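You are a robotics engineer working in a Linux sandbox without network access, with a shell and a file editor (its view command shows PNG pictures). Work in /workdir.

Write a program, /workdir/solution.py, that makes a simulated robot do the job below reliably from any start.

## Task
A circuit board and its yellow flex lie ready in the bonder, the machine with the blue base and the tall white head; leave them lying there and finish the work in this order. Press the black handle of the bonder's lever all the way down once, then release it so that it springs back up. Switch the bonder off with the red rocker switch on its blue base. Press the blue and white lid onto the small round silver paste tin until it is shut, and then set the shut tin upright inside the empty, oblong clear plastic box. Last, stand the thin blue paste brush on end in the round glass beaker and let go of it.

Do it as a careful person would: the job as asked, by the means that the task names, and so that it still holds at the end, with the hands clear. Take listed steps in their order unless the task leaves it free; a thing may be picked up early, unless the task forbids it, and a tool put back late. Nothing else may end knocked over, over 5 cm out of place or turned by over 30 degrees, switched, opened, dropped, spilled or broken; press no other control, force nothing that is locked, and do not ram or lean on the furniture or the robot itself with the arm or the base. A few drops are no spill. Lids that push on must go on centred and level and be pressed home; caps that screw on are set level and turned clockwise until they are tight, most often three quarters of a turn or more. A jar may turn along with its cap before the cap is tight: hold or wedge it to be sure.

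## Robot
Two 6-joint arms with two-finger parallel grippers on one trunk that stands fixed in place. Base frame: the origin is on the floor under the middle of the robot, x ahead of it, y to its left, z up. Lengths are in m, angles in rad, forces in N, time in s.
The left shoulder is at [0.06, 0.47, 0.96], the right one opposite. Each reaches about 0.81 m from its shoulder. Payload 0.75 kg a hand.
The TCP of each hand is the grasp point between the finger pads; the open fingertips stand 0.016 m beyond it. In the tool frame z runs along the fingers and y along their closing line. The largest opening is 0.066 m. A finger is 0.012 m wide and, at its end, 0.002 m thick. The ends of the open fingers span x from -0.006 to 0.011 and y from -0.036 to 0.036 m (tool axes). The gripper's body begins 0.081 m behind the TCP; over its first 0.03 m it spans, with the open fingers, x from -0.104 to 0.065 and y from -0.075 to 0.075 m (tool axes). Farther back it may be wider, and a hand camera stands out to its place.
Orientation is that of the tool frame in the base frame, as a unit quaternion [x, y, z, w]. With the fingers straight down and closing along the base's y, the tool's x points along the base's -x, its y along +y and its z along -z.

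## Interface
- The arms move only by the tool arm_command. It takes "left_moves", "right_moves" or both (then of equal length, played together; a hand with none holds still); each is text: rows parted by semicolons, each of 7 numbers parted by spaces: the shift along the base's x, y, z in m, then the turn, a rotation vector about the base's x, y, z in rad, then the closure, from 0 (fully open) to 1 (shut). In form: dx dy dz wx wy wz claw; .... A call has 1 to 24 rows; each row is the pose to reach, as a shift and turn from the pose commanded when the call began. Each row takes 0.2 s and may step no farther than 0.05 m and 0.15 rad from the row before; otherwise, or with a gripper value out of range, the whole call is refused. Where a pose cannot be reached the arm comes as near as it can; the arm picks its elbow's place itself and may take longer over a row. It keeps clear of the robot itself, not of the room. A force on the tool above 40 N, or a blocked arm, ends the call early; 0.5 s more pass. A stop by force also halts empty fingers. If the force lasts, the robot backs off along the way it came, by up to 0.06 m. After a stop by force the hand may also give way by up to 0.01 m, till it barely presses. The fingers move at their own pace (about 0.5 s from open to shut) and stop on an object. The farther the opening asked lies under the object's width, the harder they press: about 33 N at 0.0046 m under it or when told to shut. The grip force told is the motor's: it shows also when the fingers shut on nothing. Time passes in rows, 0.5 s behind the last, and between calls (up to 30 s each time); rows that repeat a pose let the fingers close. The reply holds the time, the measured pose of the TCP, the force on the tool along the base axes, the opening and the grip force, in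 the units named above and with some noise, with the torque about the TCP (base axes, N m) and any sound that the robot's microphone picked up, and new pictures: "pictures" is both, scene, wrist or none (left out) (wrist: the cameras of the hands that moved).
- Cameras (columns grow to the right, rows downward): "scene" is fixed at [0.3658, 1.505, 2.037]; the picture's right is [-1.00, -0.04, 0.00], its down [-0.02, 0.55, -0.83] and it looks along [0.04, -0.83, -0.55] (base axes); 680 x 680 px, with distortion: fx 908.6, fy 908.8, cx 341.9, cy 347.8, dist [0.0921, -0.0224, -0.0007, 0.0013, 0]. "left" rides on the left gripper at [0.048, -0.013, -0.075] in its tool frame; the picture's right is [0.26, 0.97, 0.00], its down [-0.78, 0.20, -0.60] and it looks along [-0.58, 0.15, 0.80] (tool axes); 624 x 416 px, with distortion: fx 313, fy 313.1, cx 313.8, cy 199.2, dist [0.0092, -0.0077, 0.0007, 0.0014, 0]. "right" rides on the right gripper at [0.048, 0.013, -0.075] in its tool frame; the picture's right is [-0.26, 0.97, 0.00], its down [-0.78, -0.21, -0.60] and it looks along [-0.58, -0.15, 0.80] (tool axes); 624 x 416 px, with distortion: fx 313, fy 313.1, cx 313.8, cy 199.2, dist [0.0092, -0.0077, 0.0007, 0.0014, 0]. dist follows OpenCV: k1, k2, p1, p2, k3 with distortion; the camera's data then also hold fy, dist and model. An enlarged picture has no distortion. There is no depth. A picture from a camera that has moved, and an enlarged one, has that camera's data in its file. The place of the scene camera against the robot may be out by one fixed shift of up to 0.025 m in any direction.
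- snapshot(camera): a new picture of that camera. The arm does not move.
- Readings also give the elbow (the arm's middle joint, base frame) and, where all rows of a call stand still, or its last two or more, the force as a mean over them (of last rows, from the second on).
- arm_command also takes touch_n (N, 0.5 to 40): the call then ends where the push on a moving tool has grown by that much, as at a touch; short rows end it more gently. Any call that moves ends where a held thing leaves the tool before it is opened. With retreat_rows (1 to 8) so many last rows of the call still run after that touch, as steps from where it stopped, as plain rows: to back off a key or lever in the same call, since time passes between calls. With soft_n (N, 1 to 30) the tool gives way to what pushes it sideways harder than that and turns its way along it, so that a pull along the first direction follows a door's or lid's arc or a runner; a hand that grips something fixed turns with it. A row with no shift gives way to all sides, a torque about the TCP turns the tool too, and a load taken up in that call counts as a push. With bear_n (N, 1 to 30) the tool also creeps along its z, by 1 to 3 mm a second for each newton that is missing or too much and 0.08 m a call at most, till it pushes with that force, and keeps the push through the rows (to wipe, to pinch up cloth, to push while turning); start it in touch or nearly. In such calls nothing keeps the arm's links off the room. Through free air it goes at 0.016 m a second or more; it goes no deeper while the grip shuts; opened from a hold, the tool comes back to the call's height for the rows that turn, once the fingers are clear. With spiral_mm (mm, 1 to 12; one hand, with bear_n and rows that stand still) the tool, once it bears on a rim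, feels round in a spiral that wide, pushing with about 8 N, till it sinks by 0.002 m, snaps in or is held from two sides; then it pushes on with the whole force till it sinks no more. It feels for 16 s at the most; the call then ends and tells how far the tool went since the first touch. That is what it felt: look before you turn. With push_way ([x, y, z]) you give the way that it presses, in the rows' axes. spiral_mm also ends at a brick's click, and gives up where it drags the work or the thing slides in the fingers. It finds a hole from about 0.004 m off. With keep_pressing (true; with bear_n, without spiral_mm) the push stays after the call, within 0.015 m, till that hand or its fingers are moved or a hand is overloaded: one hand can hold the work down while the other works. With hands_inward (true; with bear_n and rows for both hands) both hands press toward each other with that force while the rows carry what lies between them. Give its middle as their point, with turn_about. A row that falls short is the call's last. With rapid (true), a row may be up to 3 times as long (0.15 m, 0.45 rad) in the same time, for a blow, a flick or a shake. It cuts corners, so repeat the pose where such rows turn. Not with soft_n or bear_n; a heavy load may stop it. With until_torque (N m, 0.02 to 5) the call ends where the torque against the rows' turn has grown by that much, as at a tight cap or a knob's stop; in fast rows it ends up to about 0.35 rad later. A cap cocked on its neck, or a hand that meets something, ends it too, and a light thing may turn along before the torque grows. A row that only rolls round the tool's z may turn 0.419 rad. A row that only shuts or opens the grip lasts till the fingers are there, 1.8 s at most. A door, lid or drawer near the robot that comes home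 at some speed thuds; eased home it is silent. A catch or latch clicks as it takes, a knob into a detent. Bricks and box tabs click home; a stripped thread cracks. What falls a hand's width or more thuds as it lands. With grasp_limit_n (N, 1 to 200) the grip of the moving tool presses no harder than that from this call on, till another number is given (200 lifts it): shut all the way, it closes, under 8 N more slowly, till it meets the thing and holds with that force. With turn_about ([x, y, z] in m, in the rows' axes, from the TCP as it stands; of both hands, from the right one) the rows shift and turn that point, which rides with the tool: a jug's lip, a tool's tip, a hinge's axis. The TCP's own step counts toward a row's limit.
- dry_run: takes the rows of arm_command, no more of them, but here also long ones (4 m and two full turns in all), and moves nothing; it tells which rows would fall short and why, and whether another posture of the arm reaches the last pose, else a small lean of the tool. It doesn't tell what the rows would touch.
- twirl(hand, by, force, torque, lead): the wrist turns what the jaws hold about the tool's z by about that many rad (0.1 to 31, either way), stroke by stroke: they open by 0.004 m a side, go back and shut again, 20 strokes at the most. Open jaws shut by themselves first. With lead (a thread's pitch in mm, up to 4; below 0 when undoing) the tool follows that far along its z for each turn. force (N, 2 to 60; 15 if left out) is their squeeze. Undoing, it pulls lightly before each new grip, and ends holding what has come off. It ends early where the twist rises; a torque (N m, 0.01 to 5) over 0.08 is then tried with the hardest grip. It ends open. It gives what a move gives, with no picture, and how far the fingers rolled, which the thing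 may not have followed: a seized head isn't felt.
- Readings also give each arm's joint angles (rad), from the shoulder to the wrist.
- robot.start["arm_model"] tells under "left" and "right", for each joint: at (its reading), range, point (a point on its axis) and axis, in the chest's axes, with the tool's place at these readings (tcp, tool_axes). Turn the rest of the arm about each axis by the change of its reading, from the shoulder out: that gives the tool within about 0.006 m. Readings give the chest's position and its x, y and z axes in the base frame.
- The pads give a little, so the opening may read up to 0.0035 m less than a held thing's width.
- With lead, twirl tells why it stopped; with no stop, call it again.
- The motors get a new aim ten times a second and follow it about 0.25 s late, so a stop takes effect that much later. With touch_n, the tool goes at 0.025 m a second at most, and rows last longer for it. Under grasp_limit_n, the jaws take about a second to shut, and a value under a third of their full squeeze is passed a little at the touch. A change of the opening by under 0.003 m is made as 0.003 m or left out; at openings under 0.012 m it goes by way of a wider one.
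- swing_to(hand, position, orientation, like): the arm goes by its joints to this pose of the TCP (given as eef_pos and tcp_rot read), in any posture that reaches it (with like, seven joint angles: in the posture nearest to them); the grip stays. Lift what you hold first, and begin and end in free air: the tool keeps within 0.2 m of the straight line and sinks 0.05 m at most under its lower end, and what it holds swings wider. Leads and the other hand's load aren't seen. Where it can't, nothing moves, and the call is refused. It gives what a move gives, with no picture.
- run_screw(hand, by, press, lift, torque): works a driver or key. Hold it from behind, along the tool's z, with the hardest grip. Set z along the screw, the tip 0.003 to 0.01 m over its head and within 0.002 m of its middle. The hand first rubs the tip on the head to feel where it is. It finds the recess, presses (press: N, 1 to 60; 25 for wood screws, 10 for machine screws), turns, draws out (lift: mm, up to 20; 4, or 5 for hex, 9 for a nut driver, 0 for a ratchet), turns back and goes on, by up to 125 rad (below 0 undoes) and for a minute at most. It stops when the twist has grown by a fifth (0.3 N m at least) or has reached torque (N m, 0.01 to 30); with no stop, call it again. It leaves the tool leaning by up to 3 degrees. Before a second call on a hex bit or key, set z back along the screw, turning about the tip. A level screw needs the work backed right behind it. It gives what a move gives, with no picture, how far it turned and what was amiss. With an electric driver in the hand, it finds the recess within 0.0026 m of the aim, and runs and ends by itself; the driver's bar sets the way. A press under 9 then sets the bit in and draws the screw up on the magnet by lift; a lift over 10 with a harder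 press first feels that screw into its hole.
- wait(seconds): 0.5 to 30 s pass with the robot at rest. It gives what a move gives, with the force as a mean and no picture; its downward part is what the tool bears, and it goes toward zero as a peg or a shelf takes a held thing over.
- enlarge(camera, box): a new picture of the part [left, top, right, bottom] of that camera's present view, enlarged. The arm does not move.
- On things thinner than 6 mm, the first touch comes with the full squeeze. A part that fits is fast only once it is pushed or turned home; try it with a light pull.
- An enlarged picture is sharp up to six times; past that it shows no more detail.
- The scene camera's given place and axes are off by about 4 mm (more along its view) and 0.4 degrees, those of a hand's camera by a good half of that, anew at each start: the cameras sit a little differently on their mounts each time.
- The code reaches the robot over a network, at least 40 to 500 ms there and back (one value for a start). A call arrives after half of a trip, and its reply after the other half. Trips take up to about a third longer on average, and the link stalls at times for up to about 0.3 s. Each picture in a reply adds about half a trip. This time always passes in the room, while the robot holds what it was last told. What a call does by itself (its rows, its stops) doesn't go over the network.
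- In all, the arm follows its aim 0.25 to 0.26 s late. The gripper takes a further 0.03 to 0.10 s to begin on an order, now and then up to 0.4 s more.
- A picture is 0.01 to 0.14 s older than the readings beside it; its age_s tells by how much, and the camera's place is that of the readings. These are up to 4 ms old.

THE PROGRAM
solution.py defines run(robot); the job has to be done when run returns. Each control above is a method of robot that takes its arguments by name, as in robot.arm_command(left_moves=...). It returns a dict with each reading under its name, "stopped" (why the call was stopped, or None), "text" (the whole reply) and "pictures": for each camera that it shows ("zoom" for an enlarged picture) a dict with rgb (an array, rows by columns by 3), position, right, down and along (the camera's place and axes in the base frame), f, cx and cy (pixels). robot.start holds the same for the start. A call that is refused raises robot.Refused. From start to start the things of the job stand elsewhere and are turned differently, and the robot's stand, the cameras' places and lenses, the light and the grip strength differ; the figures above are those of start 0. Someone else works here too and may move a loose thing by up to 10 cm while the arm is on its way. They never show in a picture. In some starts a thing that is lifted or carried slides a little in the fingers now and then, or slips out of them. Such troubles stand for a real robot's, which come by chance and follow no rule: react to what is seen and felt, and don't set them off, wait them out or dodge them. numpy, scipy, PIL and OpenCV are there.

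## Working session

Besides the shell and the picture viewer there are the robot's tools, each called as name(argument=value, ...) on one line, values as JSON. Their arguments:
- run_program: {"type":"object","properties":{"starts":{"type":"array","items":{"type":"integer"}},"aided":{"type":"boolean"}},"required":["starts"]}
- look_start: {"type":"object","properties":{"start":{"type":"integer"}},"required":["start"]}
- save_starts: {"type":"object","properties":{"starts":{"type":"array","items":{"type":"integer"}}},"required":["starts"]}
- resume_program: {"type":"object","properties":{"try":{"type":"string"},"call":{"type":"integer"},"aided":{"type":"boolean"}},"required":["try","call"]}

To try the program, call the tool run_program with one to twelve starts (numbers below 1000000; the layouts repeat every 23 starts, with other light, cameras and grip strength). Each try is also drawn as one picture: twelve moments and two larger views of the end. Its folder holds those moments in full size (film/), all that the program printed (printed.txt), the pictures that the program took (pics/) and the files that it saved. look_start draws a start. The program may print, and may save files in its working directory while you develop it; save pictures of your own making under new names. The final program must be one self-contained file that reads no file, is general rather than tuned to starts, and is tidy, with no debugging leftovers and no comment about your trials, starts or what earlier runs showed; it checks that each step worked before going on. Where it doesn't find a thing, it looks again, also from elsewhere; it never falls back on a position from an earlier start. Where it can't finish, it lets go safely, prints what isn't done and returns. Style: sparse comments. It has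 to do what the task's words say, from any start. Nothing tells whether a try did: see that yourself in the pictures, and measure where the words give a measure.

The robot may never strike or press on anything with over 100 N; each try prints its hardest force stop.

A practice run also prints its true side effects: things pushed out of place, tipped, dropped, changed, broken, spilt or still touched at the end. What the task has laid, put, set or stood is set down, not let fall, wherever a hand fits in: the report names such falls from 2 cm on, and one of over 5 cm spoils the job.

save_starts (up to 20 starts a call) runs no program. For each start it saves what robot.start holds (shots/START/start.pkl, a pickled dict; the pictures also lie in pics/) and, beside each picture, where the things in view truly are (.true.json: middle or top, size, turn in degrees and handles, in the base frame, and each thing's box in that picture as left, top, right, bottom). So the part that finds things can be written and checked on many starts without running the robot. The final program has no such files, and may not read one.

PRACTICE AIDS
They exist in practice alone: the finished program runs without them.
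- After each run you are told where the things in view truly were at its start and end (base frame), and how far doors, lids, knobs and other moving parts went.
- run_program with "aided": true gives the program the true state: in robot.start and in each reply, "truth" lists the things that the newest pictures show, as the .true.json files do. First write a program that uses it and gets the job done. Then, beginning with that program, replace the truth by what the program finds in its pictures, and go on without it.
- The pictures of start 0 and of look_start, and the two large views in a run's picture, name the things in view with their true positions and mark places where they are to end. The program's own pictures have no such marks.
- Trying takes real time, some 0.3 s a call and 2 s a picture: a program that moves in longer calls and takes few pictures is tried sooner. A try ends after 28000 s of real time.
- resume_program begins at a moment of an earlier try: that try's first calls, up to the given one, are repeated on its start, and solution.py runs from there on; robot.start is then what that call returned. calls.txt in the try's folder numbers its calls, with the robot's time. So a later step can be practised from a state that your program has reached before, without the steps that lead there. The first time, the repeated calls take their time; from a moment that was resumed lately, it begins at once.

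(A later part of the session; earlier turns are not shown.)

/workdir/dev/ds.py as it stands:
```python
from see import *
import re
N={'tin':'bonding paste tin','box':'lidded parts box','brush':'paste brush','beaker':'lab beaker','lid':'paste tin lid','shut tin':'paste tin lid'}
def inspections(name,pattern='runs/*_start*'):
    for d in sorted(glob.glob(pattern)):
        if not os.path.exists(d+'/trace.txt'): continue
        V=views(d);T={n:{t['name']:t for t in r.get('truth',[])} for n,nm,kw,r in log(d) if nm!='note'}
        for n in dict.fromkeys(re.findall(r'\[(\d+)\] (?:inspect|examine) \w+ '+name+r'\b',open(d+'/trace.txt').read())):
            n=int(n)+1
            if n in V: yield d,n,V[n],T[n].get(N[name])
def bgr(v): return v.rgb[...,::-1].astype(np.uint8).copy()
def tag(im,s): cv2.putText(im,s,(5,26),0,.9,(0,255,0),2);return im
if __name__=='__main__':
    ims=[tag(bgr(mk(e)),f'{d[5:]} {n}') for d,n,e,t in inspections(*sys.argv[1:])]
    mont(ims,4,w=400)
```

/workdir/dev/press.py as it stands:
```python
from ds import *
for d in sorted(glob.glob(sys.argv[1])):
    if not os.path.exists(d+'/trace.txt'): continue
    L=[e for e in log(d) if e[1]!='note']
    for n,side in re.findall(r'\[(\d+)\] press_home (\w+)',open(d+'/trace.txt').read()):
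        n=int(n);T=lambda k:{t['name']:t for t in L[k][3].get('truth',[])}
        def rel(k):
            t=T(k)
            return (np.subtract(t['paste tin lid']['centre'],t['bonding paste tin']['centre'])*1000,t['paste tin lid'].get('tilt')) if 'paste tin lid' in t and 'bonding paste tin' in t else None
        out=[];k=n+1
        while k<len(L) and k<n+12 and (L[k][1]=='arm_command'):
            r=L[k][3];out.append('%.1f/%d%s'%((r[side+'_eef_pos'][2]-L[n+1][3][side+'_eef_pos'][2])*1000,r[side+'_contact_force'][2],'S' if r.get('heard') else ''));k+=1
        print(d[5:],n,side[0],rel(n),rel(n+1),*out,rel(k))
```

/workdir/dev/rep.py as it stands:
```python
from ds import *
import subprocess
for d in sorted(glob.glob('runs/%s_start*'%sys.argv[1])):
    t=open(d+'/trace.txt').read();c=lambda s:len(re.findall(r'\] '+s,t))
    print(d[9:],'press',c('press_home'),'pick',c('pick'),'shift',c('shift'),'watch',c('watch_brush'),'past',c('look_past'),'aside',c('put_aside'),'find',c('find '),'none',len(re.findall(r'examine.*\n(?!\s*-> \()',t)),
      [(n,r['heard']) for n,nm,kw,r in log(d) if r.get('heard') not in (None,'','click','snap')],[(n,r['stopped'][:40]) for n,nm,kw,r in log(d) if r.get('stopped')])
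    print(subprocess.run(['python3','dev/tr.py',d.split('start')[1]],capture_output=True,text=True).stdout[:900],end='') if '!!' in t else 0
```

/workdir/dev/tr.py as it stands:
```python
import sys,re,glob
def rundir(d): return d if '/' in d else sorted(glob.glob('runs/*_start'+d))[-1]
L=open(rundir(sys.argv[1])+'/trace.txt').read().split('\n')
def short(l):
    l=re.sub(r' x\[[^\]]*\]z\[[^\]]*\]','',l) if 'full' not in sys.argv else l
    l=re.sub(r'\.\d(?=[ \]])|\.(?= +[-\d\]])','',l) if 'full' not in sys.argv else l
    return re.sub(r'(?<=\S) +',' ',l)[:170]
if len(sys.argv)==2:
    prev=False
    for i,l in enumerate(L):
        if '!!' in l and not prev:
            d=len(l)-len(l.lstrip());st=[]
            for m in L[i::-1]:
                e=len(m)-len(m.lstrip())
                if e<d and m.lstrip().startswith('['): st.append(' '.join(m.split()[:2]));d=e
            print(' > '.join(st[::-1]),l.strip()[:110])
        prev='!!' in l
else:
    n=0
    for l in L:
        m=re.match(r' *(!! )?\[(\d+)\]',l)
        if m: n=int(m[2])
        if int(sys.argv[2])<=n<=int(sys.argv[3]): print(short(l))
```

run_program(starts=[236,237,238,239,240,241,246,247,248,249,250,257])

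```text
start 236: the program ran to its end; ended at 304 s after 175 calls; force stops 0; side effects: none; picture: runs/019_start236/film.png
truly, at the start (base frame, m): bonder lever middle [0.538, 0.215, 1.205], turned to -0.0 degrees (shut 0.0, open 62.0); bonder heater switch middle [0.525, 0.49, 0.906], turned to 9.0 degrees (shut -9.0, open 9.0); bonding paste tin middle [0.38, 0.121, 0.858], turned 169.0 degrees; chip box top [0.352, 0.273, 0.854], turned -128.0 degrees; paste brush middle [0.375, -0.072, 0.855], turned 2.0 degrees; lab beaker middle [0.364, -0.177, 0.897], turned -167.0 degrees; lidded parts box middle [0.352, 0.273, 0.88], turned -128.0 degrees; heat tape roll middle [0.34, 0.66, 0.855], turned -90.0 degrees; bonder head middle [0.61, 0.3, 1.021], slid to 0.0 (shut 0.0, open 0.043); test button middle [0.556, -0.375, 0.894], slid to -0.0 (shut 0.0, open 0.003); hot bar middle [0.61, 0.3, 0.976], slid to -0.0 (shut 0.0, open 0.003); driver flex middle [0.592, 0.313, 0.913], turned -90.0 degrees; curled end of the flex middle [0.462, 0.701, 0.851], turned to 1.3 degrees (shut 0.0, open 80.0); middle of the flex middle [0.592, 0.3, 0.913], turned to 0.0 degrees (shut 0.0, open 80.0); curled end of the flex middle [0.592, 0.287, 0.915], turned to 1.3 degrees (shut 0.0, open 80.0); middle of the flex middle [0.475, 0.7, 0.85], turned to 0.0 degrees (shut 0.0, open 80.0)
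truly, at the end (base frame, m): bonder lever middle [0.538, 0.215, 1.205], turned to -0.0 degrees (shut 0.0, open 62.0); bonder heater switch middle [0.525, 0.49, 0.906], turned to -9.0 degrees (shut -9.0, open 9.0); chip box top [0.354, 0.273, 0.854], turned -130.0 degrees; paste brush middle [0.366, -0.148, 0.951], turned 80.0 degrees; lab beaker middle [0.364, -0.177, 0.897], turned -167.0 degrees; lidded parts box middle [0.354, 0.273, 0.88], turned -130.0 degrees; paste tin lid middle [0.356, 0.27, 0.869], turned -49.0 degrees; heat tape roll middle [0.34, 0.66, 0.855], turned -90.0 degrees; bonder head middle [0.61, 0.3, 1.021], slid to 0.0 (shut 0.0, open 0.043); hot bar middle [0.61, 0.3, 0.976], slid to -0.0 (shut 0.0, open 0.003); driver flex middle [0.592, 0.313, 0.913], turned -90.0 degrees; middle of the flex middle [0.592, 0.3, 0.913], turned to 0.0 degrees (shut 0.0, open 80.0); curled end of the flex middle [0.462, 0.701, 0.851], turned to 1.3 degrees (shut 0.0, open 80.0); curled end of the flex middle [0.592, 0.287, 0.915], turned to 1.3 degrees (shut 0.0, open 80.0); middle of the flex middle [0.475, 0.7, 0.85], turned to 0.0 degrees (shut 0.0, open 80.0); driver flex middle [0.488, 0.699, 0.85], turned 175.0 degrees
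truly, parts that move: bonder lever turns from 0 (shut) to 62 (open) degrees: -0 at the start, -0 to 62 on the way, -0 at the end; bonder heater switch turns from -9 (shut) to 9 (open) degrees: 9 at the start, -9 to 9 on the way, -9 at the end; bonder head slides from 0 (shut) to 43 (open) mm: 0 at the start, 0 to 43 on the way, 0 at the end; test button slides from 0 (shut) to 3 (open) mm: -0 at the start, -0 to -0 on the way, -0 at the end; hot bar slides from 0 (shut) to 3 (open) mm: -0 at the start, -0 to 0.9 on the way, -0 at the end; curled end of the flex turns from 0 (shut) to 80 (open) degrees: 1.3 at the start, 1.3 to 1.3 on the way, 1.3 at the end; middle of the flex turns from 0 (shut) to 80 (open) degrees: 0 at the start, 0 to 0 on the way, 0 at the end; curled end of the flex turns from 0 (shut) to 80 (open) degrees: 1.3 at the start, 1.3 to 1.3 on the way, 1.3 at the end
All steps are done.

start 237: the program ran to its end; ended at 395 s after 210 calls; force stops 0; side effects: none; picture: runs/019_start237/film.png
truly, at the start (base frame, m): bonder lever middle [0.588, 0.215, 1.205], turned to -0.0 degrees (shut 0.0, open 62.0); bonder heater switch middle [0.575, 0.49, 0.906], turned to 9.0 degrees (shut -9.0, open 9.0); bonding paste tin middle [0.495, 0.082, 0.858], turned 9.0 degrees; chip box top [0.411, 0.39, 0.854], turned -20.0 degrees; paste brush middle [0.372, 0.125, 0.855], turned 114.0 degrees; lab beaker middle [0.422, -0.182, 0.897], turned -137.0 degrees; lidded parts box middle [0.411, 0.39, 0.88], turned -20.0 degrees; heat tape roll middle [0.39, 0.66, 0.855], turned -90.0 degrees; test button middle [0.606, -0.375, 0.894], slid to -0.0 (shut 0.0, open 0.003); bonder head middle [0.66, 0.3, 1.021], slid to 0.0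 (shut 0.0, open 0.043); hot bar middle [0.66, 0.3, 0.976], slid to -0.0 (shut 0.0, open 0.003); curled end of the flex middle [0.512, 0.701, 0.851], turned to 1.3 degrees (shut 0.0, open 80.0); clear tape roll middle [0.39, 0.78, 0.856], turned -90.0 degrees; preheater dial middle [0.561, -0.7, 0.884], turned to 0.0 degrees (shut 0.0, open 270.0); middle of the flex middle [0.525, 0.7, 0.85], turned to 0.0 degrees (shut 0.0, open 80.0); job card middle [0.4, -0.78, 0.85], turned -87.0 degrees
truly, at the end (base frame, m): bonder lever middle [0.588, 0.215, 1.205], turned to -0.0 degrees (shut 0.0, open 62.0); bonder heater switch middle [0.575, 0.49, 0.906], turned to -9.0 degrees (shut -9.0, open 9.0); bonding paste tin middle [0.413, 0.387, 0.862], turned 101.0 degrees; chip box top [0.411, 0.39, 0.854], turned -20.0 degrees; paste brush middle [0.426, -0.154, 0.95], turned 78.0 degrees; lab beaker middle [0.422, -0.182, 0.897], turned -137.0 degrees; lidded parts box middle [0.411, 0.39, 0.88], turned -20.0 degrees; paste tin lid middle [0.413, 0.387, 0.869], turned 2.0 degrees; heat tape roll middle [0.39, 0.66, 0.855], turned -90.0 degrees; test button middle [0.606, -0.375, 0.894], slid to -0.0 (shut 0.0, open 0.003); bonder head middle [0.66, 0.3, 1.021], slid to 0.0 (shut 0.0, open 0.043); hot bar middle [0.66, 0.3, 0.976], slid to -0.0 (shut 0.0, open 0.003); curled end of the flex middle [0.512, 0.701, 0.851], turned to 1.3 degrees (shut 0.0, open 80.0); clear tape roll middle [0.39, 0.78, 0.856], turned -90.0 degrees; middle of the flex middle [0.525, 0.7, 0.85], turned to 0.0 degrees (shut 0.0, open 80.0); driver flex middle [0.642, 0.313, 0.913], turned -90.0 degrees
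truly, parts that move: bonder lever turns from 0 (shut) to 62 (open) degrees: -0 at the start, -0 to 62 on the way, -0 at the end; bonder heater switch turns from -9 (shut) to 9 (open) degrees: 9 at the start, -9 to 9 on the way, -9 at the end; test button slides from 0 (shut) to 3 (open) mm: -0 at the start, -0 to -0 on the way, -0 at the end; bonder head slides from 0 (shut) to 43 (open) mm: 0 at the start, 0 to 43 on the way, 0 at the end; hot bar slides from 0 (shut) to 3 (open) mm: -0 at the start, -0 to 0.9 on the way, -0 at the end; curled end of the flex turns from 0 (shut) to 80 (open) degrees: 1.3 at the start, 1.3 to 1.3 on the way, 1.3 at the end; preheater dial turns from 0 (shut) to 270 (open) degrees: 0 at the start, 0 to 0 on the way, 0 at the end; middle of the flex turns from 0 (shut) to 80 (open) degrees: 0 at the start, 0 to 0 on the way, 0 at the end
All steps are done.

start 238: the program ran to its end; ended at 347 s after 204 calls; force stops 0; side effects: none; picture: runs/019_start238/film.png
truly, at the start (base frame, m): bonder lever middle [0.588, 0.165, 1.205], turned to -0.0 degrees (shut 0.0, open 62.0); bonder heater switch middle [0.575, 0.44, 0.906], turned to 9.0 degrees (shut -9.0, open 9.0); bonding paste tin middle [0.491, 0.2, 0.858], turned -88.0 degrees; chip box top [0.435, 0.368, 0.854], turned 178.0 degrees; paste brush middle [0.347, -0.079, 0.855], turned 87.0 degrees; lab beaker middle [0.427, -0.263, 0.897], turned -158.0 degrees; lidded parts box middle [0.435, 0.368, 0.88], turned 178.0 degrees; heat tape roll middle [0.39, 0.61, 0.855], turned -90.0 degrees; test button middle [0.606, -0.425, 0.894], slid to -0.0 (shut 0.0, open 0.003); clear tape roll middle [0.39, 0.73, 0.856], turned -90.0 degrees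; curled end of the flex middle [0.512, 0.651, 0.851], turned to 1.3 degrees (shut 0.0, open 80.0); middle of the flex middle [0.525, 0.65, 0.85], turned to 0.0 degrees (shut 0.0, open 80.0); driver flex middle [0.538, 0.649, 0.85], turned 175.0 degrees; bonder head middle [0.66, 0.25, 1.021], slid to 0.0 (shut 0.0, open 0.043)
truly, at the end (base frame, m): bonder lever middle [0.588, 0.165, 1.205], turned to -0.0 degrees (shut 0.0, open 62.0); bonder heater switch middle [0.575, 0.44, 0.906], turned to -9.0 degrees (shut -9.0, open 9.0); bonding paste tin middle [0.436, 0.368, 0.862], turned 179.0 degrees; paste brush middle [0.475, -0.153, 0.951], turned 68.0 degrees; lab beaker middle [0.47, -0.181, 0.897], turned -157.0 degrees; lidded parts box middle [0.435, 0.368, 0.88], turned 178.0 degrees; paste tin lid middle [0.436, 0.368, 0.869], turned 177.0 degrees; heat tape roll middle [0.39, 0.61, 0.855], turned -90.0 degrees; clear tape roll middle [0.39, 0.73, 0.856], turned -90.0 degrees; curled end of the flex middle [0.512, 0.651, 0.851], turned to 1.3 degrees (shut 0.0, open 80.0); middle of the flex middle [0.525, 0.65, 0.85], turned to 0.0 degrees (shut 0.0, open 80.0); driver flex middle [0.538, 0.649, 0.85], turned 175.0 degrees; bonder head middle [0.66, 0.25, 1.021], slid to 0.0 (shut 0.0, open 0.043)
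truly, parts that move: bonder lever turns from 0 (shut) to 62 (open) degrees: -0 at the start, -0 to 62 on the way, -0 at the end; bonder heater switch turns from -9 (shut) to 9 (open) degrees: 9 at the start, -9 to 9 on the way, -9 at the end; test button slides from 0 (shut) to 3 (open) mm: -0 at the start, -0 to -0 on the way, -0 at the end; curled end of the flex turns from 0 (shut) to 80 (open) degrees: 1.3 at the start, 1.3 to 1.3 on the way, 1.3 at the end; middle of the flex turns from 0 (shut) to 80 (open) degrees: 0 at the start, 0 to 0 on the way, 0 at the end; bonder head slides from 0 (shut) to 43 (open) mm: 0 at the start, 0 to 43 on the way, 0 at the end; preheater dial turns from 0 (shut) to 270 (open) degrees: 0 at the start, 0 to 0 on the way, 0 at the end; tester lid turns from 0 (shut) to 100 (open) degrees: 100 at the start, 100 to 100 on the way, 100 at the end
All steps are done.

start 239: the program ran to its end; ended at 531 s after 243 calls; force stops 0; side effects: none; picture: runs/019_start239/film.png
truly, at the start (base frame, m): bonder lever middle [0.588, 0.165, 1.205], turned to -0.0 degrees (shut 0.0, open 62.0); bonder heater switch middle [0.575, 0.44, 0.906], turned to 9.0 degrees (shut -9.0, open 9.0); bonding paste tin middle [0.487, 0.095, 0.858], turned -51.0 degrees; chip box top [0.418, 0.34, 0.854], turned -103.0 degrees; paste brush middle [0.405, -0.028, 0.855], turned 96.0 degrees; lab beaker middle [0.485, -0.167, 0.897], turned 93.0 degrees; lidded parts box middle [0.418, 0.34, 0.88], turned -103.0 degrees; heat tape roll middle [0.39, 0.61, 0.855], turned -90.0 degrees; test button middle [0.606, -0.425, 0.894], slid to -0.0 (shut 0.0, open 0.003); clear tape roll middle [0.39, 0.73, 0.856], turned -90.0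 degrees; curled end of the flex middle [0.512, 0.651, 0.851], turned to 1.3 degrees (shut 0.0, open 80.0); middle of the flex middle [0.525, 0.65, 0.85], turned to 0.0 degrees (shut 0.0, open 80.0); driver flex middle [0.538, 0.649, 0.85], turned 175.0 degrees; bonder head middle [0.66, 0.25, 1.021], slid to 0.0 (shut 0.0, open 0.043)
truly, at the end (base frame, m): bonder lever middle [0.588, 0.165, 1.205], turned to -0.0 degrees (shut 0.0, open 62.0); bonder heater switch middle [0.575, 0.44, 0.906], turned to -9.0 degrees (shut -9.0, open 9.0); bonding paste tin middle [0.418, 0.337, 0.862], turned 134.0 degrees; chip box top [0.418, 0.34, 0.854], turned -103.0 degrees; paste brush middle [0.483, -0.134, 0.951], turned 82.0 degrees; lab beaker middle [0.485, -0.167, 0.897], turned 93.0 degrees; lidded parts box middle [0.418, 0.34, 0.88], turned -103.0 degrees; paste tin lid middle [0.418, 0.337, 0.869], turned 94.0 degrees; heat tape roll middle [0.39, 0.61, 0.855], turned -90.0 degrees; clear tape roll middle [0.39, 0.73, 0.856], turned -90.0 degrees; test button middle [0.606, -0.425, 0.894], slid to -0.0 (shut 0.0, open 0.003); curled end of the flex middle [0.512, 0.651, 0.851], turned to 1.3 degrees (shut 0.0, open 80.0); middle of the flex middle [0.525, 0.65, 0.85], turned to 0.0 degrees (shut 0.0, open 80.0); driver flex middle [0.538, 0.649, 0.85], turned 175.0 degrees; bonder head middle [0.66, 0.25, 1.021], slid to 0.0 (shut 0.0, open 0.043)
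truly, parts that move: bonder lever turns from 0 (shut) to 62 (open) degrees: -0 at the start, -0 to 62 on the way, -0 at the end; bonder heater switch turns from -9 (shut) to 9 (open) degrees: 9 at the start, -9 to 9 on the way, -9 at the end; test button slides from 0 (shut) to 3 (open) mm: -0 at the start, -0 to -0 on the way, -0 at the end; curled end of the flex turns from 0 (shut) to 80 (open) degrees: 1.3 at the start, 1.3 to 1.3 on the way, 1.3 at the end; middle of the flex turns from 0 (shut) to 80 (open) degrees: 0 at the start, 0 to 0 on the way, 0 at the end; bonder head slides from 0 (shut) to 43 (open) mm: 0 at the start, 0 to 43 on the way, 0 at the end; preheater dial turns from 0 (shut) to 270 (open) degrees: 0 at the start, 0 to 0 on the way, 0 at the end; tester lid turns from 0 (shut) to 100 (open) degrees: 100 at the start, 100 to 100 on the way, 100 at the end
Trouble: the brush is not where it was
All steps are done.

start 240: the program ran to its end; ended at 364 s after 188 calls; force stops 0; side effects: none; picture: runs/019_start240/film.png
truly, at the start (base frame, m): bonder lever middle [0.488, 0.265, 1.205], turned to -0.0 degrees (shut 0.0, open 62.0); bonder heater switch middle [0.475, 0.54, 0.906], turned to 9.0 degrees (shut -9.0, open 9.0); bonding paste tin middle [0.37, 0.168, 0.858], turned 84.0 degrees; chip box top [0.296, 0.407, 0.854], turned 80.0 degrees; paste brush middle [0.245, 0.035, 0.855], turned -75.0 degrees; lab beaker middle [0.359, -0.061, 0.897], turned -174.0 degrees; lidded parts box middle [0.296, 0.407, 0.88], turned 80.0 degrees; bonder head middle [0.56, 0.35, 1.021], slid to 0.0 (shut 0.0, open 0.043); hot bar middle [0.56, 0.35, 0.976], slid to -0.0 (shut 0.0, open 0.003); driver flex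 middle [0.542, 0.363, 0.913], turned -90.0 degrees; middle of the flex middle [0.542, 0.35, 0.913], turned to 0.0 degrees (shut 0.0, open 80.0); preheater dial middle [0.461, -0.65, 0.884], turned to 0.0 degrees (shut 0.0, open 270.0); curled end of the flex middle [0.542, 0.337, 0.915], turned to 1.3 degrees (shut 0.0, open 80.0); bonder middle [0.583, 0.35, 1.03], turned -90.0 degrees; SB-3227 source board middle [0.568, 0.35, 0.913], turned -90.0 degrees; heat tape roll middle [0.29, 0.71, 0.855], turned -90.0 degrees
truly, at the end (base frame, m): bonder lever middle [0.488, 0.265, 1.205], turned to -0.0 degrees (shut 0.0, open 62.0); bonder heater switch middle [0.475, 0.54, 0.906], turned to -9.0 degrees (shut -9.0, open 9.0); bonding paste tin middle [0.298, 0.405, 0.862], turned 84.0 degrees; chip box top [0.297, 0.407, 0.854], turned 80.0 degrees; paste brush middle [0.387, -0.052, 0.95], turned 21.0 degrees; lab beaker middle [0.359, -0.061, 0.897], turned -174.0 degrees; lidded parts box middle [0.297, 0.407, 0.88], turned 80.0 degrees; paste tin lid middle [0.298, 0.405, 0.869], turned -90.0 degrees; bonder head middle [0.56, 0.35, 1.021], slid to 0.0 (shut 0.0, open 0.043); hot bar middle [0.56, 0.35, 0.976], slid to -0.0 (shut 0.0, open 0.003); driver flex middle [0.542, 0.363, 0.913], turned -90.0 degrees; middle of the flex middle [0.542, 0.35, 0.913], turned to 0.0 degrees (shut 0.0, open 80.0); preheater dial middle [0.461, -0.65, 0.884], turned to 0.0 degrees (shut 0.0, open 270.0); test button middle [0.506, -0.325, 0.894], slid to -0.0 (shut 0.0, open 0.003); curled end of the flex middle [0.542, 0.337, 0.915], turned to 1.3 degrees (shut 0.0, open 80.0); bonder middle [0.583, 0.35, 1.03], turned -90.0 degrees
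truly, parts that move: bonder lever turns from 0 (shut) to 62 (open) degrees: -0 at the start, -0 to 62 on the way, -0 at the end; bonder heater switch turns from -9 (shut) to 9 (open) degrees: 9 at the start, -9 to 9 on the way, -9 at the end; bonder head slides from 0 (shut) to 43 (open) mm: 0 at the start, 0 to 43 on the way, 0 at the end; hot bar slides from 0 (shut) to 3 (open) mm: -0 at the start, -0 to 0.9 on the way, -0 at the end; middle of the flex turns from 0 (shut) to 80 (open) degrees: 0 at the start, 0 to 0 on the way, 0 at the end; preheater dial turns from 0 (shut) to 270 (open) degrees: 0 at the start, 0 to 0 on the way, 0 at the end; curled end of the flex turns from 0 (shut) to 80 (open) degrees: 1.3 at the start, 1.3 to 1.3 on the way, 1.3 at the end; test button slides from 0 (shut) to 3 (open) mm: -0 at the start, -0 to -0 on the way, -0 at the end
All steps are done.

start 241: the program ran to its end; ended at 363 s after 194 calls; force stops 0; side effects: none; picture: runs/019_start241/film.png
truly, at the start (base frame, m): bonder lever middle [0.588, 0.165, 1.205], turned to -0.0 degrees (shut 0.0, open 62.0); bonder heater switch middle [0.575, 0.44, 0.906], turned to 9.0 degrees (shut -9.0, open 9.0); bonding paste tin middle [0.486, 0.101, 0.858], turned -127.0 degrees; chip box top [0.473, 0.36, 0.854], turned 93.0 degrees; paste brush middle [0.394, 0.001, 0.855], turned -98.0 degrees; lab beaker middle [0.467, -0.261, 0.897], turned 123.0 degrees; heat tape roll middle [0.39, 0.61, 0.855], turned -90.0 degrees; lidded parts box middle [0.473, 0.36, 0.88], turned 93.0 degrees; test button middle [0.606, -0.425, 0.894], slid to -0.0 (shut 0.0, open 0.003); clear tape roll middle [0.39, 0.73, 0.856], turned -90.0 degrees;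 curled end of the flex middle [0.512, 0.651, 0.851], turned to 1.3 degrees (shut 0.0, open 80.0); middle of the flex middle [0.525, 0.65, 0.85], turned to 0.0 degrees (shut 0.0, open 80.0); driver flex middle [0.538, 0.649, 0.85], turned 175.0 degrees; bonder head middle [0.66, 0.25, 1.021], slid to 0.0 (shut 0.0, open 0.043)
truly, at the end (base frame, m): bonder lever middle [0.588, 0.165, 1.205], turned to -0.0 degrees (shut 0.0, open 62.0); bonder heater switch middle [0.575, 0.44, 0.906], turned to -9.0 degrees (shut -9.0, open 9.0); bonding paste tin middle [0.474, 0.36, 0.862], turned 47.0 degrees; chip box top [0.473, 0.36, 0.854], turned 93.0 degrees; paste brush middle [0.47, -0.233, 0.951], turned 83.0 degrees; lab beaker middle [0.467, -0.264, 0.897], turned 123.0 degrees; heat tape roll middle [0.39, 0.61, 0.855], turned -90.0 degrees; lidded parts box middle [0.473, 0.36, 0.88], turned 93.0 degrees; paste tin lid middle [0.474, 0.36, 0.869], turned 85.0 degrees; clear tape roll middle [0.39, 0.73, 0.856], turned -90.0 degrees; test button middle [0.606, -0.425, 0.894], slid to -0.0 (shut 0.0, open 0.003); curled end of the flex middle [0.512, 0.651, 0.851], turned to 1.3 degrees (shut 0.0, open 80.0); middle of the flex middle [0.525, 0.65, 0.85], turned to 0.0 degrees (shut 0.0, open 80.0); driver flex middle [0.538, 0.649, 0.85], turned 175.0 degrees; bonder head middle [0.66, 0.25, 1.021], slid to 0.0 (shut 0.0, open 0.043)
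truly, parts that move: bonder lever turns from 0 (shut) to 62 (open) degrees: -0 at the start, -0 to 62 on the way, -0 at the end; bonder heater switch turns from -9 (shut) to 9 (open) degrees: 9 at the start, -9 to 9 on the way, -9 at the end; test button slides from 0 (shut) to 3 (open) mm: -0 at the start, -0 to -0 on the way, -0 at the end; curled end of the flex turns from 0 (shut) to 80 (open) degrees: 1.3 at the start, 1.3 to 1.3 on the way, 1.3 at the end; middle of the flex turns from 0 (shut) to 80 (open) degrees: 0 at the start, 0 to 0 on the way, 0 at the end; bonder head slides from 0 (shut) to 43 (open) mm: 0 at the start, 0 to 43 on the way, 0 at the end; preheater dial turns from 0 (shut) to 270 (open) degrees: 0 at the start, 0 to 0 on the way, 0 at the end; tester lid turns from 0 (shut) to 100 (open) degrees: 100 at the start, 100 to 100 on the way, 100 at the end
Trouble: the brush has moved
All steps are done.

start 246: the program ran to its end; ended at 356 s after 177 calls; force stops 1, the hardest at 40 N; side effects: none; picture: runs/019_start246/film.png
truly, at the start (base frame, m): bonder lever middle [0.588, 0.165, 1.205], turned to -0.0 degrees (shut 0.0, open 62.0); bonder heater switch middle [0.575, 0.44, 0.906], turned to 9.0 degrees (shut -9.0, open 9.0); bonding paste tin middle [0.456, 0.06, 0.858], turned -141.0 degrees; chip box top [0.435, 0.246, 0.854], turned -75.0 degrees; paste brush middle [0.365, -0.12, 0.855], turned 111.0 degrees; lab beaker middle [0.447, -0.294, 0.897], turned -99.0 degrees; heat tape roll middle [0.39, 0.61, 0.855], turned -90.0 degrees; lidded parts box middle [0.435, 0.246, 0.88], turned -75.0 degrees; clear tape roll middle [0.39, 0.73, 0.856], turned -90.0 degrees; test button middle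 [0.606, -0.425, 0.894], slid to -0.0 (shut 0.0, open 0.003); curled end of the flex middle [0.512, 0.651, 0.851], turned to 1.3 degrees (shut 0.0, open 80.0); middle of the flex middle [0.525, 0.65, 0.85], turned to 0.0 degrees (shut 0.0, open 80.0); driver flex middle [0.538, 0.649, 0.85], turned 175.0 degrees; bonder head middle [0.66, 0.25, 1.021], slid to 0.0 (shut 0.0, open 0.043)
truly, at the end (base frame, m): bonder lever middle [0.588, 0.165, 1.205], turned to -0.0 degrees (shut 0.0, open 62.0); bonder heater switch middle [0.575, 0.44, 0.906], turned to -9.0 degrees (shut -9.0, open 9.0); chip box top [0.435, 0.246, 0.854], turned -75.0 degrees; paste brush middle [0.452, -0.264, 0.949], turned 81.0 degrees; lab beaker middle [0.447, -0.294, 0.897], turned -99.0 degrees; heat tape roll middle [0.39, 0.61, 0.855], turned -90.0 degrees; lidded parts box middle [0.435, 0.246, 0.88], turned -75.0 degrees; paste tin lid middle [0.436, 0.247, 0.869], turned -118.0 degrees; test button middle [0.606, -0.425, 0.894], slid to -0.0 (shut 0.0, open 0.003); bonder head middle [0.66, 0.25, 1.021], slid to 0.0 (shut 0.0, open 0.043)
truly, parts that move: bonder lever turns from 0 (shut) to 62 (open) degrees: -0 at the start, -0 to 62 on the way, -0 at the end; bonder heater switch turns from -9 (shut) to 9 (open) degrees: 9 at the start, -9 to 9 on the way, -9 at the end; test button slides from 0 (shut) to 3 (open) mm: -0 at the start, -0 to -0 on the way, -0 at the end; curled end of the flex turns from 0 (shut) to 80 (open) degrees: 1.3 at the start, 1.3 to 1.3 on the way, 1.3 at the end; middle of the flex turns from 0 (shut) to 80 (open) degrees: 0 at the start, 0 to 0 on the way, 0 at the end; bonder head slides from 0 (shut) to 43 (open) mm: 0 at the start, 0 to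 43 on the way, 0 at the end; preheater dial turns from 0 (shut) to 270 (open) degrees: 0 at the start, 0 to 0 on the way, 0 at the end; tester lid turns from 0 (shut) to 100 (open) degrees: 100 at the start, 100 to 100 on the way, 100 at the end
All steps are done.

start 247: the program ran to its end; ended at 342 s after 179 calls; force stops 0; side effects: none; picture: runs/019_start247/film.png
truly, at the start (base frame, m): bonder lever middle [0.638, 0.165, 1.205], turned to -0.0 degrees (shut 0.0, open 62.0); bonder heater switch middle [0.625, 0.44, 0.906], turned to 9.0 degrees (shut -9.0, open 9.0); bonding paste tin middle [0.472, 0.076, 0.858], turned -112.0 degrees; chip box top [0.453, 0.235, 0.854], turned 121.0 degrees; paste brush middle [0.47, -0.106, 0.855], turned 83.0 degrees; lab beaker middle [0.559, -0.322, 0.897], turned 61.0 degrees; heat tape roll middle [0.44, 0.61, 0.855], turned -90.0 degrees; lidded parts box middle [0.453, 0.235, 0.88], turned 121.0 degrees; clear tape roll middle [0.44, 0.73, 0.856], turned -90.0 degrees; curled end of the flex middle [0.562, 0.651, 0.851], turned to 1.3 degrees (shut 0.0, open 80.0); test button middle [0.656, -0.425, 0.894], slid to -0.0 (shut 0.0, open 0.003)
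truly, at the end (base frame, m): bonder lever middle [0.638, 0.165, 1.205], turned to -0.0 degrees (shut 0.0, open 62.0); bonder heater switch middle [0.625, 0.44, 0.906], turned to -9.0 degrees (shut -9.0, open 9.0); chip box top [0.453, 0.235, 0.854], turned 121.0 degrees; paste brush middle [0.564, -0.291, 0.951], turned 79.0 degrees; lab beaker middle [0.559, -0.322, 0.897], turned 61.0 degrees; heat tape roll middle [0.44, 0.61, 0.855], turned -90.0 degrees; lidded parts box middle [0.453, 0.235, 0.88], turned 121.0 degrees; paste tin lid middle [0.455, 0.232, 0.869], turned 152.0 degrees; clear tape roll middle [0.44, 0.73, 0.856], turned -90.0 degrees; curled end of the flex middle [0.562, 0.651, 0.851], turned to 1.3 degrees (shut 0.0, open 80.0); test button middle [0.656, -0.425, 0.894], slid to -0.0 (shut 0.0, open 0.003)
truly, parts that move: bonder lever turns from 0 (shut) to 62 (open) degrees: -0 at the start, -0 to 62 on the way, -0 at the end; bonder heater switch turns from -9 (shut) to 9 (open) degrees: 9 at the start, -9 to 9 on the way, -9 at the end; curled end of the flex turns from 0 (shut) to 80 (open) degrees: 1.3 at the start, 1.3 to 1.3 on the way, 1.3 at the end; test button slides from 0 (shut) to 3 (open) mm: -0 at the start, -0 to -0 on the way, -0 at the end; preheater dial turns from 0 (shut) to 270 (open) degrees: 0 at the start, 0 to 0 on the way, 0 at the end; tester power switch turns from -9 (shut) to 9 (open) degrees: -9 at the start, -9 to -9 on the way, -9 at the end; bonder head slides from 0 (shut) to 43 (open) mm: 0 at the start, 0 to 43 on the way, 0 at the end; hot bar slides from 0 (shut) to 3 (open) mm: -0 at the start, -0 to 0.9 on the way, -0 at the end
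All steps are done.

start 248: the program ran to its end; ended at 340 s after 190 calls; force stops 0; side effects: none; picture: runs/019_start248/film.png
truly, at the start (base frame, m): bonder lever middle [0.588, 0.215, 1.205], turned to -0.0 degrees (shut 0.0, open 62.0); bonder heater switch middle [0.575, 0.49, 0.906], turned to 9.0 degrees (shut -9.0, open 9.0); bonding paste tin middle [0.394, 0.071, 0.858], turned -7.0 degrees; chip box top [0.396, 0.312, 0.854], turned -142.0 degrees; paste brush middle [0.444, -0.053, 0.855], turned -174.0 degrees; lab beaker middle [0.391, -0.199, 0.897], turned -116.0 degrees; lidded parts box middle [0.396, 0.312, 0.88], turned -142.0 degrees; heat tape roll middle [0.39, 0.66, 0.855], turned -90.0 degrees; test button middle [0.606, -0.375, 0.894], slid to -0.0 (shut 0.0, open 0.003); bonder head middle [0.66, 0.3, 1.021], slid to 0.0 (shut 0.0, open 0.043); clear tape roll middle [0.39, 0.78, 0.856], turned -90.0 degrees; preheater dial middle [0.561, -0.7, 0.884], turned to 0.0 degrees (shut 0.0, open 270.0); driver flex middle [0.642, 0.313, 0.913], turned -90.0 degrees; job card middle [0.4, -0.78, 0.85], turned -87.0 degrees
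truly, at the end (base frame, m): bonder lever middle [0.588, 0.215, 1.205], turned to -0.0 degrees (shut 0.0, open 62.0); bonder heater switch middle [0.575, 0.49, 0.906], turned to -9.0 degrees (shut -9.0, open 9.0); chip box top [0.396, 0.312, 0.854], turned -142.0 degrees; paste brush middle [0.393, -0.171, 0.95], turned 81.0 degrees; lab beaker middle [0.391, -0.199, 0.897], turned -116.0 degrees; lidded parts box middle [0.396, 0.312, 0.88], turned -142.0 degrees; paste tin lid middle [0.397, 0.312, 0.869], turned -97.0 degrees; heat tape roll middle [0.39, 0.66, 0.855], turned -90.0 degrees; test button middle [0.606, -0.375, 0.894], slid to -0.0 (shut 0.0, open 0.003); bonder head middle [0.66, 0.3, 1.021], slid to 0.0 (shut 0.0, open 0.043); clear tape roll middle [0.39, 0.78, 0.856], turned -90.0 degrees; preheater dial middle [0.561, -0.7, 0.884], turned to 0.0 degrees (shut 0.0, open 270.0)
truly, parts that move: bonder lever turns from 0 (shut) to 62 (open) degrees: -0 at the start, -0 to 62 on the way, -0 at the end; bonder heater switch turns from -9 (shut) to 9 (open) degrees: 9 at the start, -9 to 9 on the way, -9 at the end; test button slides from 0 (shut) to 3 (open) mm: -0 at the start, -0 to -0 on the way, -0 at the end; bonder head slides from 0 (shut) to 43 (open) mm: 0 at the start, 0 to 43 on the way, 0 at the end; preheater dial turns from 0 (shut) to 270 (open) degrees: 0 at the start, 0 to 0 on the way, 0 at the end; tester power switch turns from -9 (shut) to 9 (open) degrees: -9 at the start, -9 to -9 on the way, -9 at the end; tester lid turns from 0 (shut) to 100 (open) degrees: 100 at the start, 100 to 100 on the way, 100 at the end; middle of the flex turns from 0 (shut) to 80 (open) degrees: 0 at the start, 0 to 0 on the way, 0 at the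 end
All steps are done.

start 249: the program ran to its end; ended at 376 s after 175 calls; force stops 0; side effects: none; picture: runs/019_start249/film.png
truly, at the start (base frame, m): bonder lever middle [0.588, 0.265, 1.205], turned to -0.0 degrees (shut 0.0, open 62.0); bonder heater switch middle [0.575, 0.54, 0.906], turned to 9.0 degrees (shut -9.0, open 9.0); bonding paste tin middle [0.473, 0.186, 0.858], turned -104.0 degrees; chip box top [0.395, 0.341, 0.854], turned 133.0 degrees; paste brush middle [0.406, 0.105, 0.855], turned -82.0 degrees; lab beaker middle [0.426, -0.171, 0.897], turned -33.0 degrees; lidded parts box middle [0.395, 0.341, 0.88], turned 133.0 degrees; heat tape roll middle [0.39, 0.71, 0.855], turned -90.0 degrees; bonder head middle [0.66, 0.35, 1.021], slid to 0.0 (shut 0.0, open 0.043); job card middle [0.4, -0.73, 0.85], turned -87.0 degrees; preheater dial middle [0.561, -0.65, 0.884], turned to 0.0 degrees (shut 0.0, open 270.0); hot bar middle [0.66, 0.35, 0.976], slid to -0.0 (shut 0.0, open 0.003); test button middle [0.606, -0.325, 0.894], slid to -0.0 (shut 0.0, open 0.003); driver flex middle [0.642, 0.363, 0.913], turned -90.0 degrees; middle of the flex middle [0.642, 0.35, 0.913], turned to 0.0 degrees (shut 0.0, open 80.0); curled end of the flex middle [0.642, 0.337, 0.915], turned to 1.3 degrees (shut 0.0, open 80.0)
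truly, at the end (base frame, m): bonder lever middle [0.588, 0.265, 1.205], turned to -0.0 degrees (shut 0.0, open 62.0); bonder heater switch middle [0.575, 0.54, 0.906], turned to -9.0 degrees (shut -9.0, open 9.0); chip box top [0.395, 0.341, 0.854], turned 133.0 degrees; paste brush middle [0.433, -0.143, 0.951], turned 73.0 degrees; lab beaker middle [0.426, -0.171, 0.897], turned -33.0 degrees; lidded parts box middle [0.395, 0.341, 0.88], turned 133.0 degrees; paste tin lid middle [0.396, 0.339, 0.869], turned 11.0 degrees; heat tape roll middle [0.39, 0.71, 0.855], turned -90.0 degrees; bonder head middle [0.66, 0.35, 1.021], slid to 0.0 (shut 0.0, open 0.043); job card middle [0.4, -0.73, 0.85], turned -87.0 degrees; preheater dial middle [0.561, -0.65, 0.884], turned to 0.0 degrees (shut 0.0, open 270.0); test button middle [0.606, -0.325, 0.894], slid to -0.0 (shut 0.0, open 0.003); driver flex middle [0.642, 0.363, 0.913], turned -90.0 degrees; middle of the flex middle [0.642, 0.35, 0.913], turned to 0.0 degrees (shut 0.0, open 80.0); curled end of the flex middle [0.642, 0.337, 0.915], turned to 1.3 degrees (shut 0.0, open 80.0)
truly, parts that move: bonder lever turns from 0 (shut) to 62 (open) degrees: -0 at the start, -0 to 62 on the way, -0 at the end; bonder heater switch turns from -9 (shut) to 9 (open) degrees: 9 at the start, -9 to 9 on the way, -9 at the end; bonder head slides from 0 (shut) to 43 (open) mm: 0 at the start, 0 to 43 on the way, 0 at the end; preheater dial turns from 0 (shut) to 270 (open) degrees: 0 at the start, 0 to 0 on the way, 0 at the end; hot bar slides from 0 (shut) to 3 (open) mm: -0 at the start, -0 to -0 on the way, -0 at the end; test button slides from 0 (shut) to 3 (open) mm: -0 at the start, -0 to -0 on the way,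 -0 at the end; middle of the flex turns from 0 (shut) to 80 (open) degrees: 0 at the start, 0 to 0 on the way, 0 at the end; curled end of the flex turns from 0 (shut) to 80 (open) degrees: 1.3 at the start, 1.3 to 1.3 on the way, 1.3 at the end
All steps are done.

start 250: the program ran to its end; ended at 409 s after 212 calls; force stops 0; side effects: none; picture: runs/019_start250/film.png
truly, at the start (base frame, m): bonder lever middle [0.588, 0.165, 1.205], turned to -0.0 degrees (shut 0.0, open 62.0); bonder heater switch middle [0.575, 0.44, 0.906], turned to 9.0 degrees (shut -9.0, open 9.0); bonding paste tin middle [0.463, 0.187, 0.858], turned -117.0 degrees; chip box top [0.39, 0.342, 0.854], turned 139.0 degrees; paste brush middle [0.394, 0.043, 0.855], turned 57.0 degrees; lab beaker middle [0.377, -0.248, 0.897], turned 63.0 degrees; lidded parts box middle [0.39, 0.342, 0.88], turned 139.0 degrees; heat tape roll middle [0.39, 0.61, 0.855], turned -90.0 degrees; test button middle [0.606, -0.425, 0.894], slid to -0.0 (shut 0.0, open 0.003); clear tape roll middle [0.39, 0.73, 0.856], turned -90.0 degrees; curled end of the flex middle [0.512, 0.651, 0.851], turned to 1.3 degrees (shut 0.0, open 80.0); middle of the flex middle [0.525, 0.65, 0.85], turned to 0.0 degrees (shut 0.0, open 80.0); driver flex middle [0.538, 0.649, 0.85], turned 175.0 degrees; bonder head middle [0.66, 0.25, 1.021], slid to 0.0 (shut 0.0, open 0.043)
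truly, at the end (base frame, m): bonder lever middle [0.588, 0.165, 1.205], turned to -0.0 degrees (shut 0.0, open 62.0); bonder heater switch middle [0.575, 0.44, 0.906], turned to -9.0 degrees (shut -9.0, open 9.0); chip box top [0.39, 0.342, 0.854], turned 139.0 degrees; paste brush middle [0.381, -0.217, 0.951], turned 82.0 degrees; lab beaker middle [0.377, -0.248, 0.897], turned 63.0 degrees; lidded parts box middle [0.39, 0.342, 0.88], turned 139.0 degrees; paste tin lid middle [0.39, 0.34, 0.869], turned 76.0 degrees; test button middle [0.606, -0.425, 0.894], slid to -0.0 (shut 0.0, open 0.003); bonder head middle [0.66, 0.25, 1.021], slid to 0.0 (shut 0.0, open 0.043)
truly, parts that move: bonder lever turns from 0 (shut) to 62 (open) degrees: -0 at the start, -0 to 62 on the way, -0 at the end; bonder heater switch turns from -9 (shut) to 9 (open) degrees: 9 at the start, -9 to 9 on the way, -9 at the end; test button slides from 0 (shut) to 3 (open) mm: -0 at the start, -0 to -0 on the way, -0 at the end; curled end of the flex turns from 0 (shut) to 80 (open) degrees: 1.3 at the start, 1.3 to 1.3 on the way, 1.3 at the end; middle of the flex turns from 0 (shut) to 80 (open) degrees: 0 at the start, 0 to 0 on the way, 0 at the end; bonder head slides from 0 (shut) to 43 (open) mm: 0 at the start, 0 to 43 on the way, 0 at the end; preheater dial turns from 0 (shut) to 270 (open) degrees: 0 at the start, 0 to 0 on the way, 0 at the end; tester lid turns from 0 (shut) to 100 (open) degrees: 100 at the start, 100 to 100 on the way, 100 at the end
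Trouble: left arm: stopped in row 9 (left hand): the held thing left the tool; the commanded pose is now the measured one
Trouble: the shut tin is not in the fingers
All steps are done.

start 257: the program ran to its end; ended at 367 s after 219 calls; force stops 0; side effects: none; picture: runs/019_start257/film.png
truly, at the start (base frame, m): bonder lever middle [0.588, 0.165, 1.205], turned to -0.0 degrees (shut 0.0, open 62.0); bonder heater switch middle [0.575, 0.44, 0.906], turned to 9.0 degrees (shut -9.0, open 9.0); bonding paste tin middle [0.461, 0.141, 0.858], turned 34.0 degrees; chip box top [0.42, 0.291, 0.854], turned -74.0 degrees; paste brush middle [0.421, -0.027, 0.855], turned 96.0 degrees; lab beaker middle [0.43, -0.267, 0.897], turned 157.0 degrees; heat tape roll middle [0.39, 0.61, 0.855], turned -90.0 degrees; lidded parts box middle [0.42, 0.291, 0.88], turned -74.0 degrees; test button middle [0.606, -0.425, 0.894], slid to -0.0 (shut 0.0, open 0.003); clear tape roll middle [0.39, 0.73, 0.856], turned -90.0 degrees; curled end of the flex middle [0.512, 0.651, 0.851], turned to 1.3 degrees (shut 0.0, open 80.0); middle of the flex middle [0.525, 0.65, 0.85], turned to 0.0 degrees (shut 0.0, open 80.0); driver flex middle [0.538, 0.649, 0.85], turned 175.0 degrees; bonder head middle [0.66, 0.25, 1.021], slid to 0.0 (shut 0.0, open 0.043)
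truly, at the end (base frame, m): bonder lever middle [0.588, 0.165, 1.205], turned to -0.0 degrees (shut 0.0, open 62.0); bonder heater switch middle [0.575, 0.44, 0.906], turned to -9.0 degrees (shut -9.0, open 9.0); chip box top [0.42, 0.291, 0.854], turned -74.0 degrees; paste brush middle [0.432, -0.237, 0.951], turned 79.0 degrees; lab beaker middle [0.43, -0.267, 0.897], turned 157.0 degrees; heat tape roll middle [0.39, 0.61, 0.855], turned -90.0 degrees; lidded parts box middle [0.42, 0.291, 0.88], turned -74.0 degrees; paste tin lid middle [0.423, 0.288, 0.869], turned 99.0 degrees; test button middle [0.606, -0.425, 0.894], slid to -0.0 (shut 0.0, open 0.003); bonder head middle [0.66, 0.25, 1.021], slid to 0.0 (shut 0.0, open 0.043)
truly, parts that move: bonder lever turns from 0 (shut) to 62 (open) degrees: -0 at the start, -0 to 62 on the way, -0 at the end; bonder heater switch turns from -9 (shut) to 9 (open) degrees: 9 at the start, -9 to 9 on the way, -9 at the end; test button slides from 0 (shut) to 3 (open) mm: -0 at the start, -0 to -0 on the way, -0 at the end; curled end of the flex turns from 0 (shut) to 80 (open) degrees: 1.3 at the start, 1.3 to 1.3 on the way, 1.3 at the end; middle of the flex turns from 0 (shut) to 80 (open) degrees: 0 at the start, 0 to 0 on the way, 0 at the end; bonder head slides from 0 (shut) to 43 (open) mm: 0 at the start, 0 to 43 on the way, 0 at the end; preheater dial turns from 0 (shut) to 270 (open) degrees: 0 at the start, 0 to 0 on the way, 0 at the end; tester lid turns from 0 (shut) to 100 (open) degrees: 100 at the start, 100 to 100 on the way, 100 at the end
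Trouble: the lid cannot be brought to its place in this hold
All steps are done.
```

```bash
cd /workdir; cp solution.py dev/solution_019.py; python3 dev/rep.py 019 | cut -c1-200; python3 dev/press.py 'runs/019*'
```

```text
start236 press 1 pick 3 shift 0 watch 2 past 0 aside 0 find 4 none 0 [(42, 'thud')] []
start237 press 1 pick 4 shift 1 watch 2 past 0 aside 0 find 5 none 0 [(42, 'thud')] []
start238 press 1 pick 3 shift 0 watch 2 past 0 aside 0 find 5 none 0 [(42, 'thud')] []
start239 press 1 pick 4 shift 0 watch 2 past 0 aside 0 find 7 none 1 [(42, 'thud')] []
[154] stand_brush > [158] fetch > [161] pick > [164] inspect !! [165] Trouble('the brush is not where it was')
start240 press 1 pick 3 shift 0 watch 2 past 0 aside 0 find 6 none 0 [(42, 'thud')] []
start241 press 1 pick 4 shift 0 watch 2 past 0 aside 0 find 6 none 0 [(42, 'thud')] []
[138] stand_brush > [142] fetch > [145] pick !! [149] Trouble('the brush has moved')
start246 press 1 pick 3 shift 0 watch 2 past 0 aside 0 find 4 none 0 [(42, 'thud')] [(93, 'stopped in row 3 (right hand): the force')]
start247 press 1 pick 3 shift 0 watch 2 past 0 aside 0 find 5 none 0 [(42, 'thud')] []
start248 press 1 pick 3 shift 0 watch 2 past 0 aside 0 find 4 none 0 [(42, 'thud')] []
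start249 press 1 pick 3 shift 0 watch 2 past 0 aside 0 find 4 none 0 [(42, 'thud')] []
start250 press 1 pick 4 shift 0 watch 2 past 0 aside 0 find 7 none 0 [(42, 'thud')] [(126, 'stopped in row 9 (left hand): the held t')]
[109] box_tin > [109] fetch > [112] pick > [125] lift !! [126] Trouble('left arm: stopped in row 9 (left hand): the held thing left the tool; the commanded pose is 
[126] recover !! [126] Trouble('the shut tin is not in the fingers')
start257 press 1 pick 4 shift 0 watch 2 past 0 aside 1 find 6 none 0 [(42, 'thud')] []
[61] shut_tin > [83] bring !! [85] Trouble('the lid cannot be brought to its place in this hold')
019_start236 87 l None None 0.0/-2 -0.3/2 -1.5/10 -2.5/17S -2.6/21 None
019_start237 91 r None None 0.0/0 -3.1/4 -4.8/11 -5.9/18S -6.1/25 None
019_start238 112 l None None 0.0/-1 -0.2/4 -1.2/9S -1.4/14 None
019_start239 106 l None None 0.0/-1 -0.5/3 -1.2/10 -1.9/17S -2.0/26 None
019_start240 105 l None None 0.0/-3 -0.4/4 -3.7/7 -4.7/14S -4.8/24 None
019_start241 96 l None None 0.0/-2 -1.2/3 -3.6/10 -4.8/16S -4.8/20 None
019_start246 88 r None None 0.0/1 -3.4/4 -5.1/9 -5.8/21S -5.5/-2 None
019_start247 91 r None None 0.0/2 0.8/1 0.3/-2 -4.6/6 -5.7/7S -5.7/16 None
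019_start248 101 r None None 0.0/-2 -0.5/-2 -3.0/7 -3.2/11 -4.1/21S -4.2/26 None
019_start249 91 l None None 0.0/-2 -0.7/3 -2.7/11 -3.7/13S -3.7/24 None
019_start250 99 l None None 0.0/-1 -1.2/3 -4.7/8 -5.7/13S -5.9/20 None
019_start257 131 l None None 0.0/-3 0.1/4 -0.2/17 -1.0/19 -12.1/16S None
```

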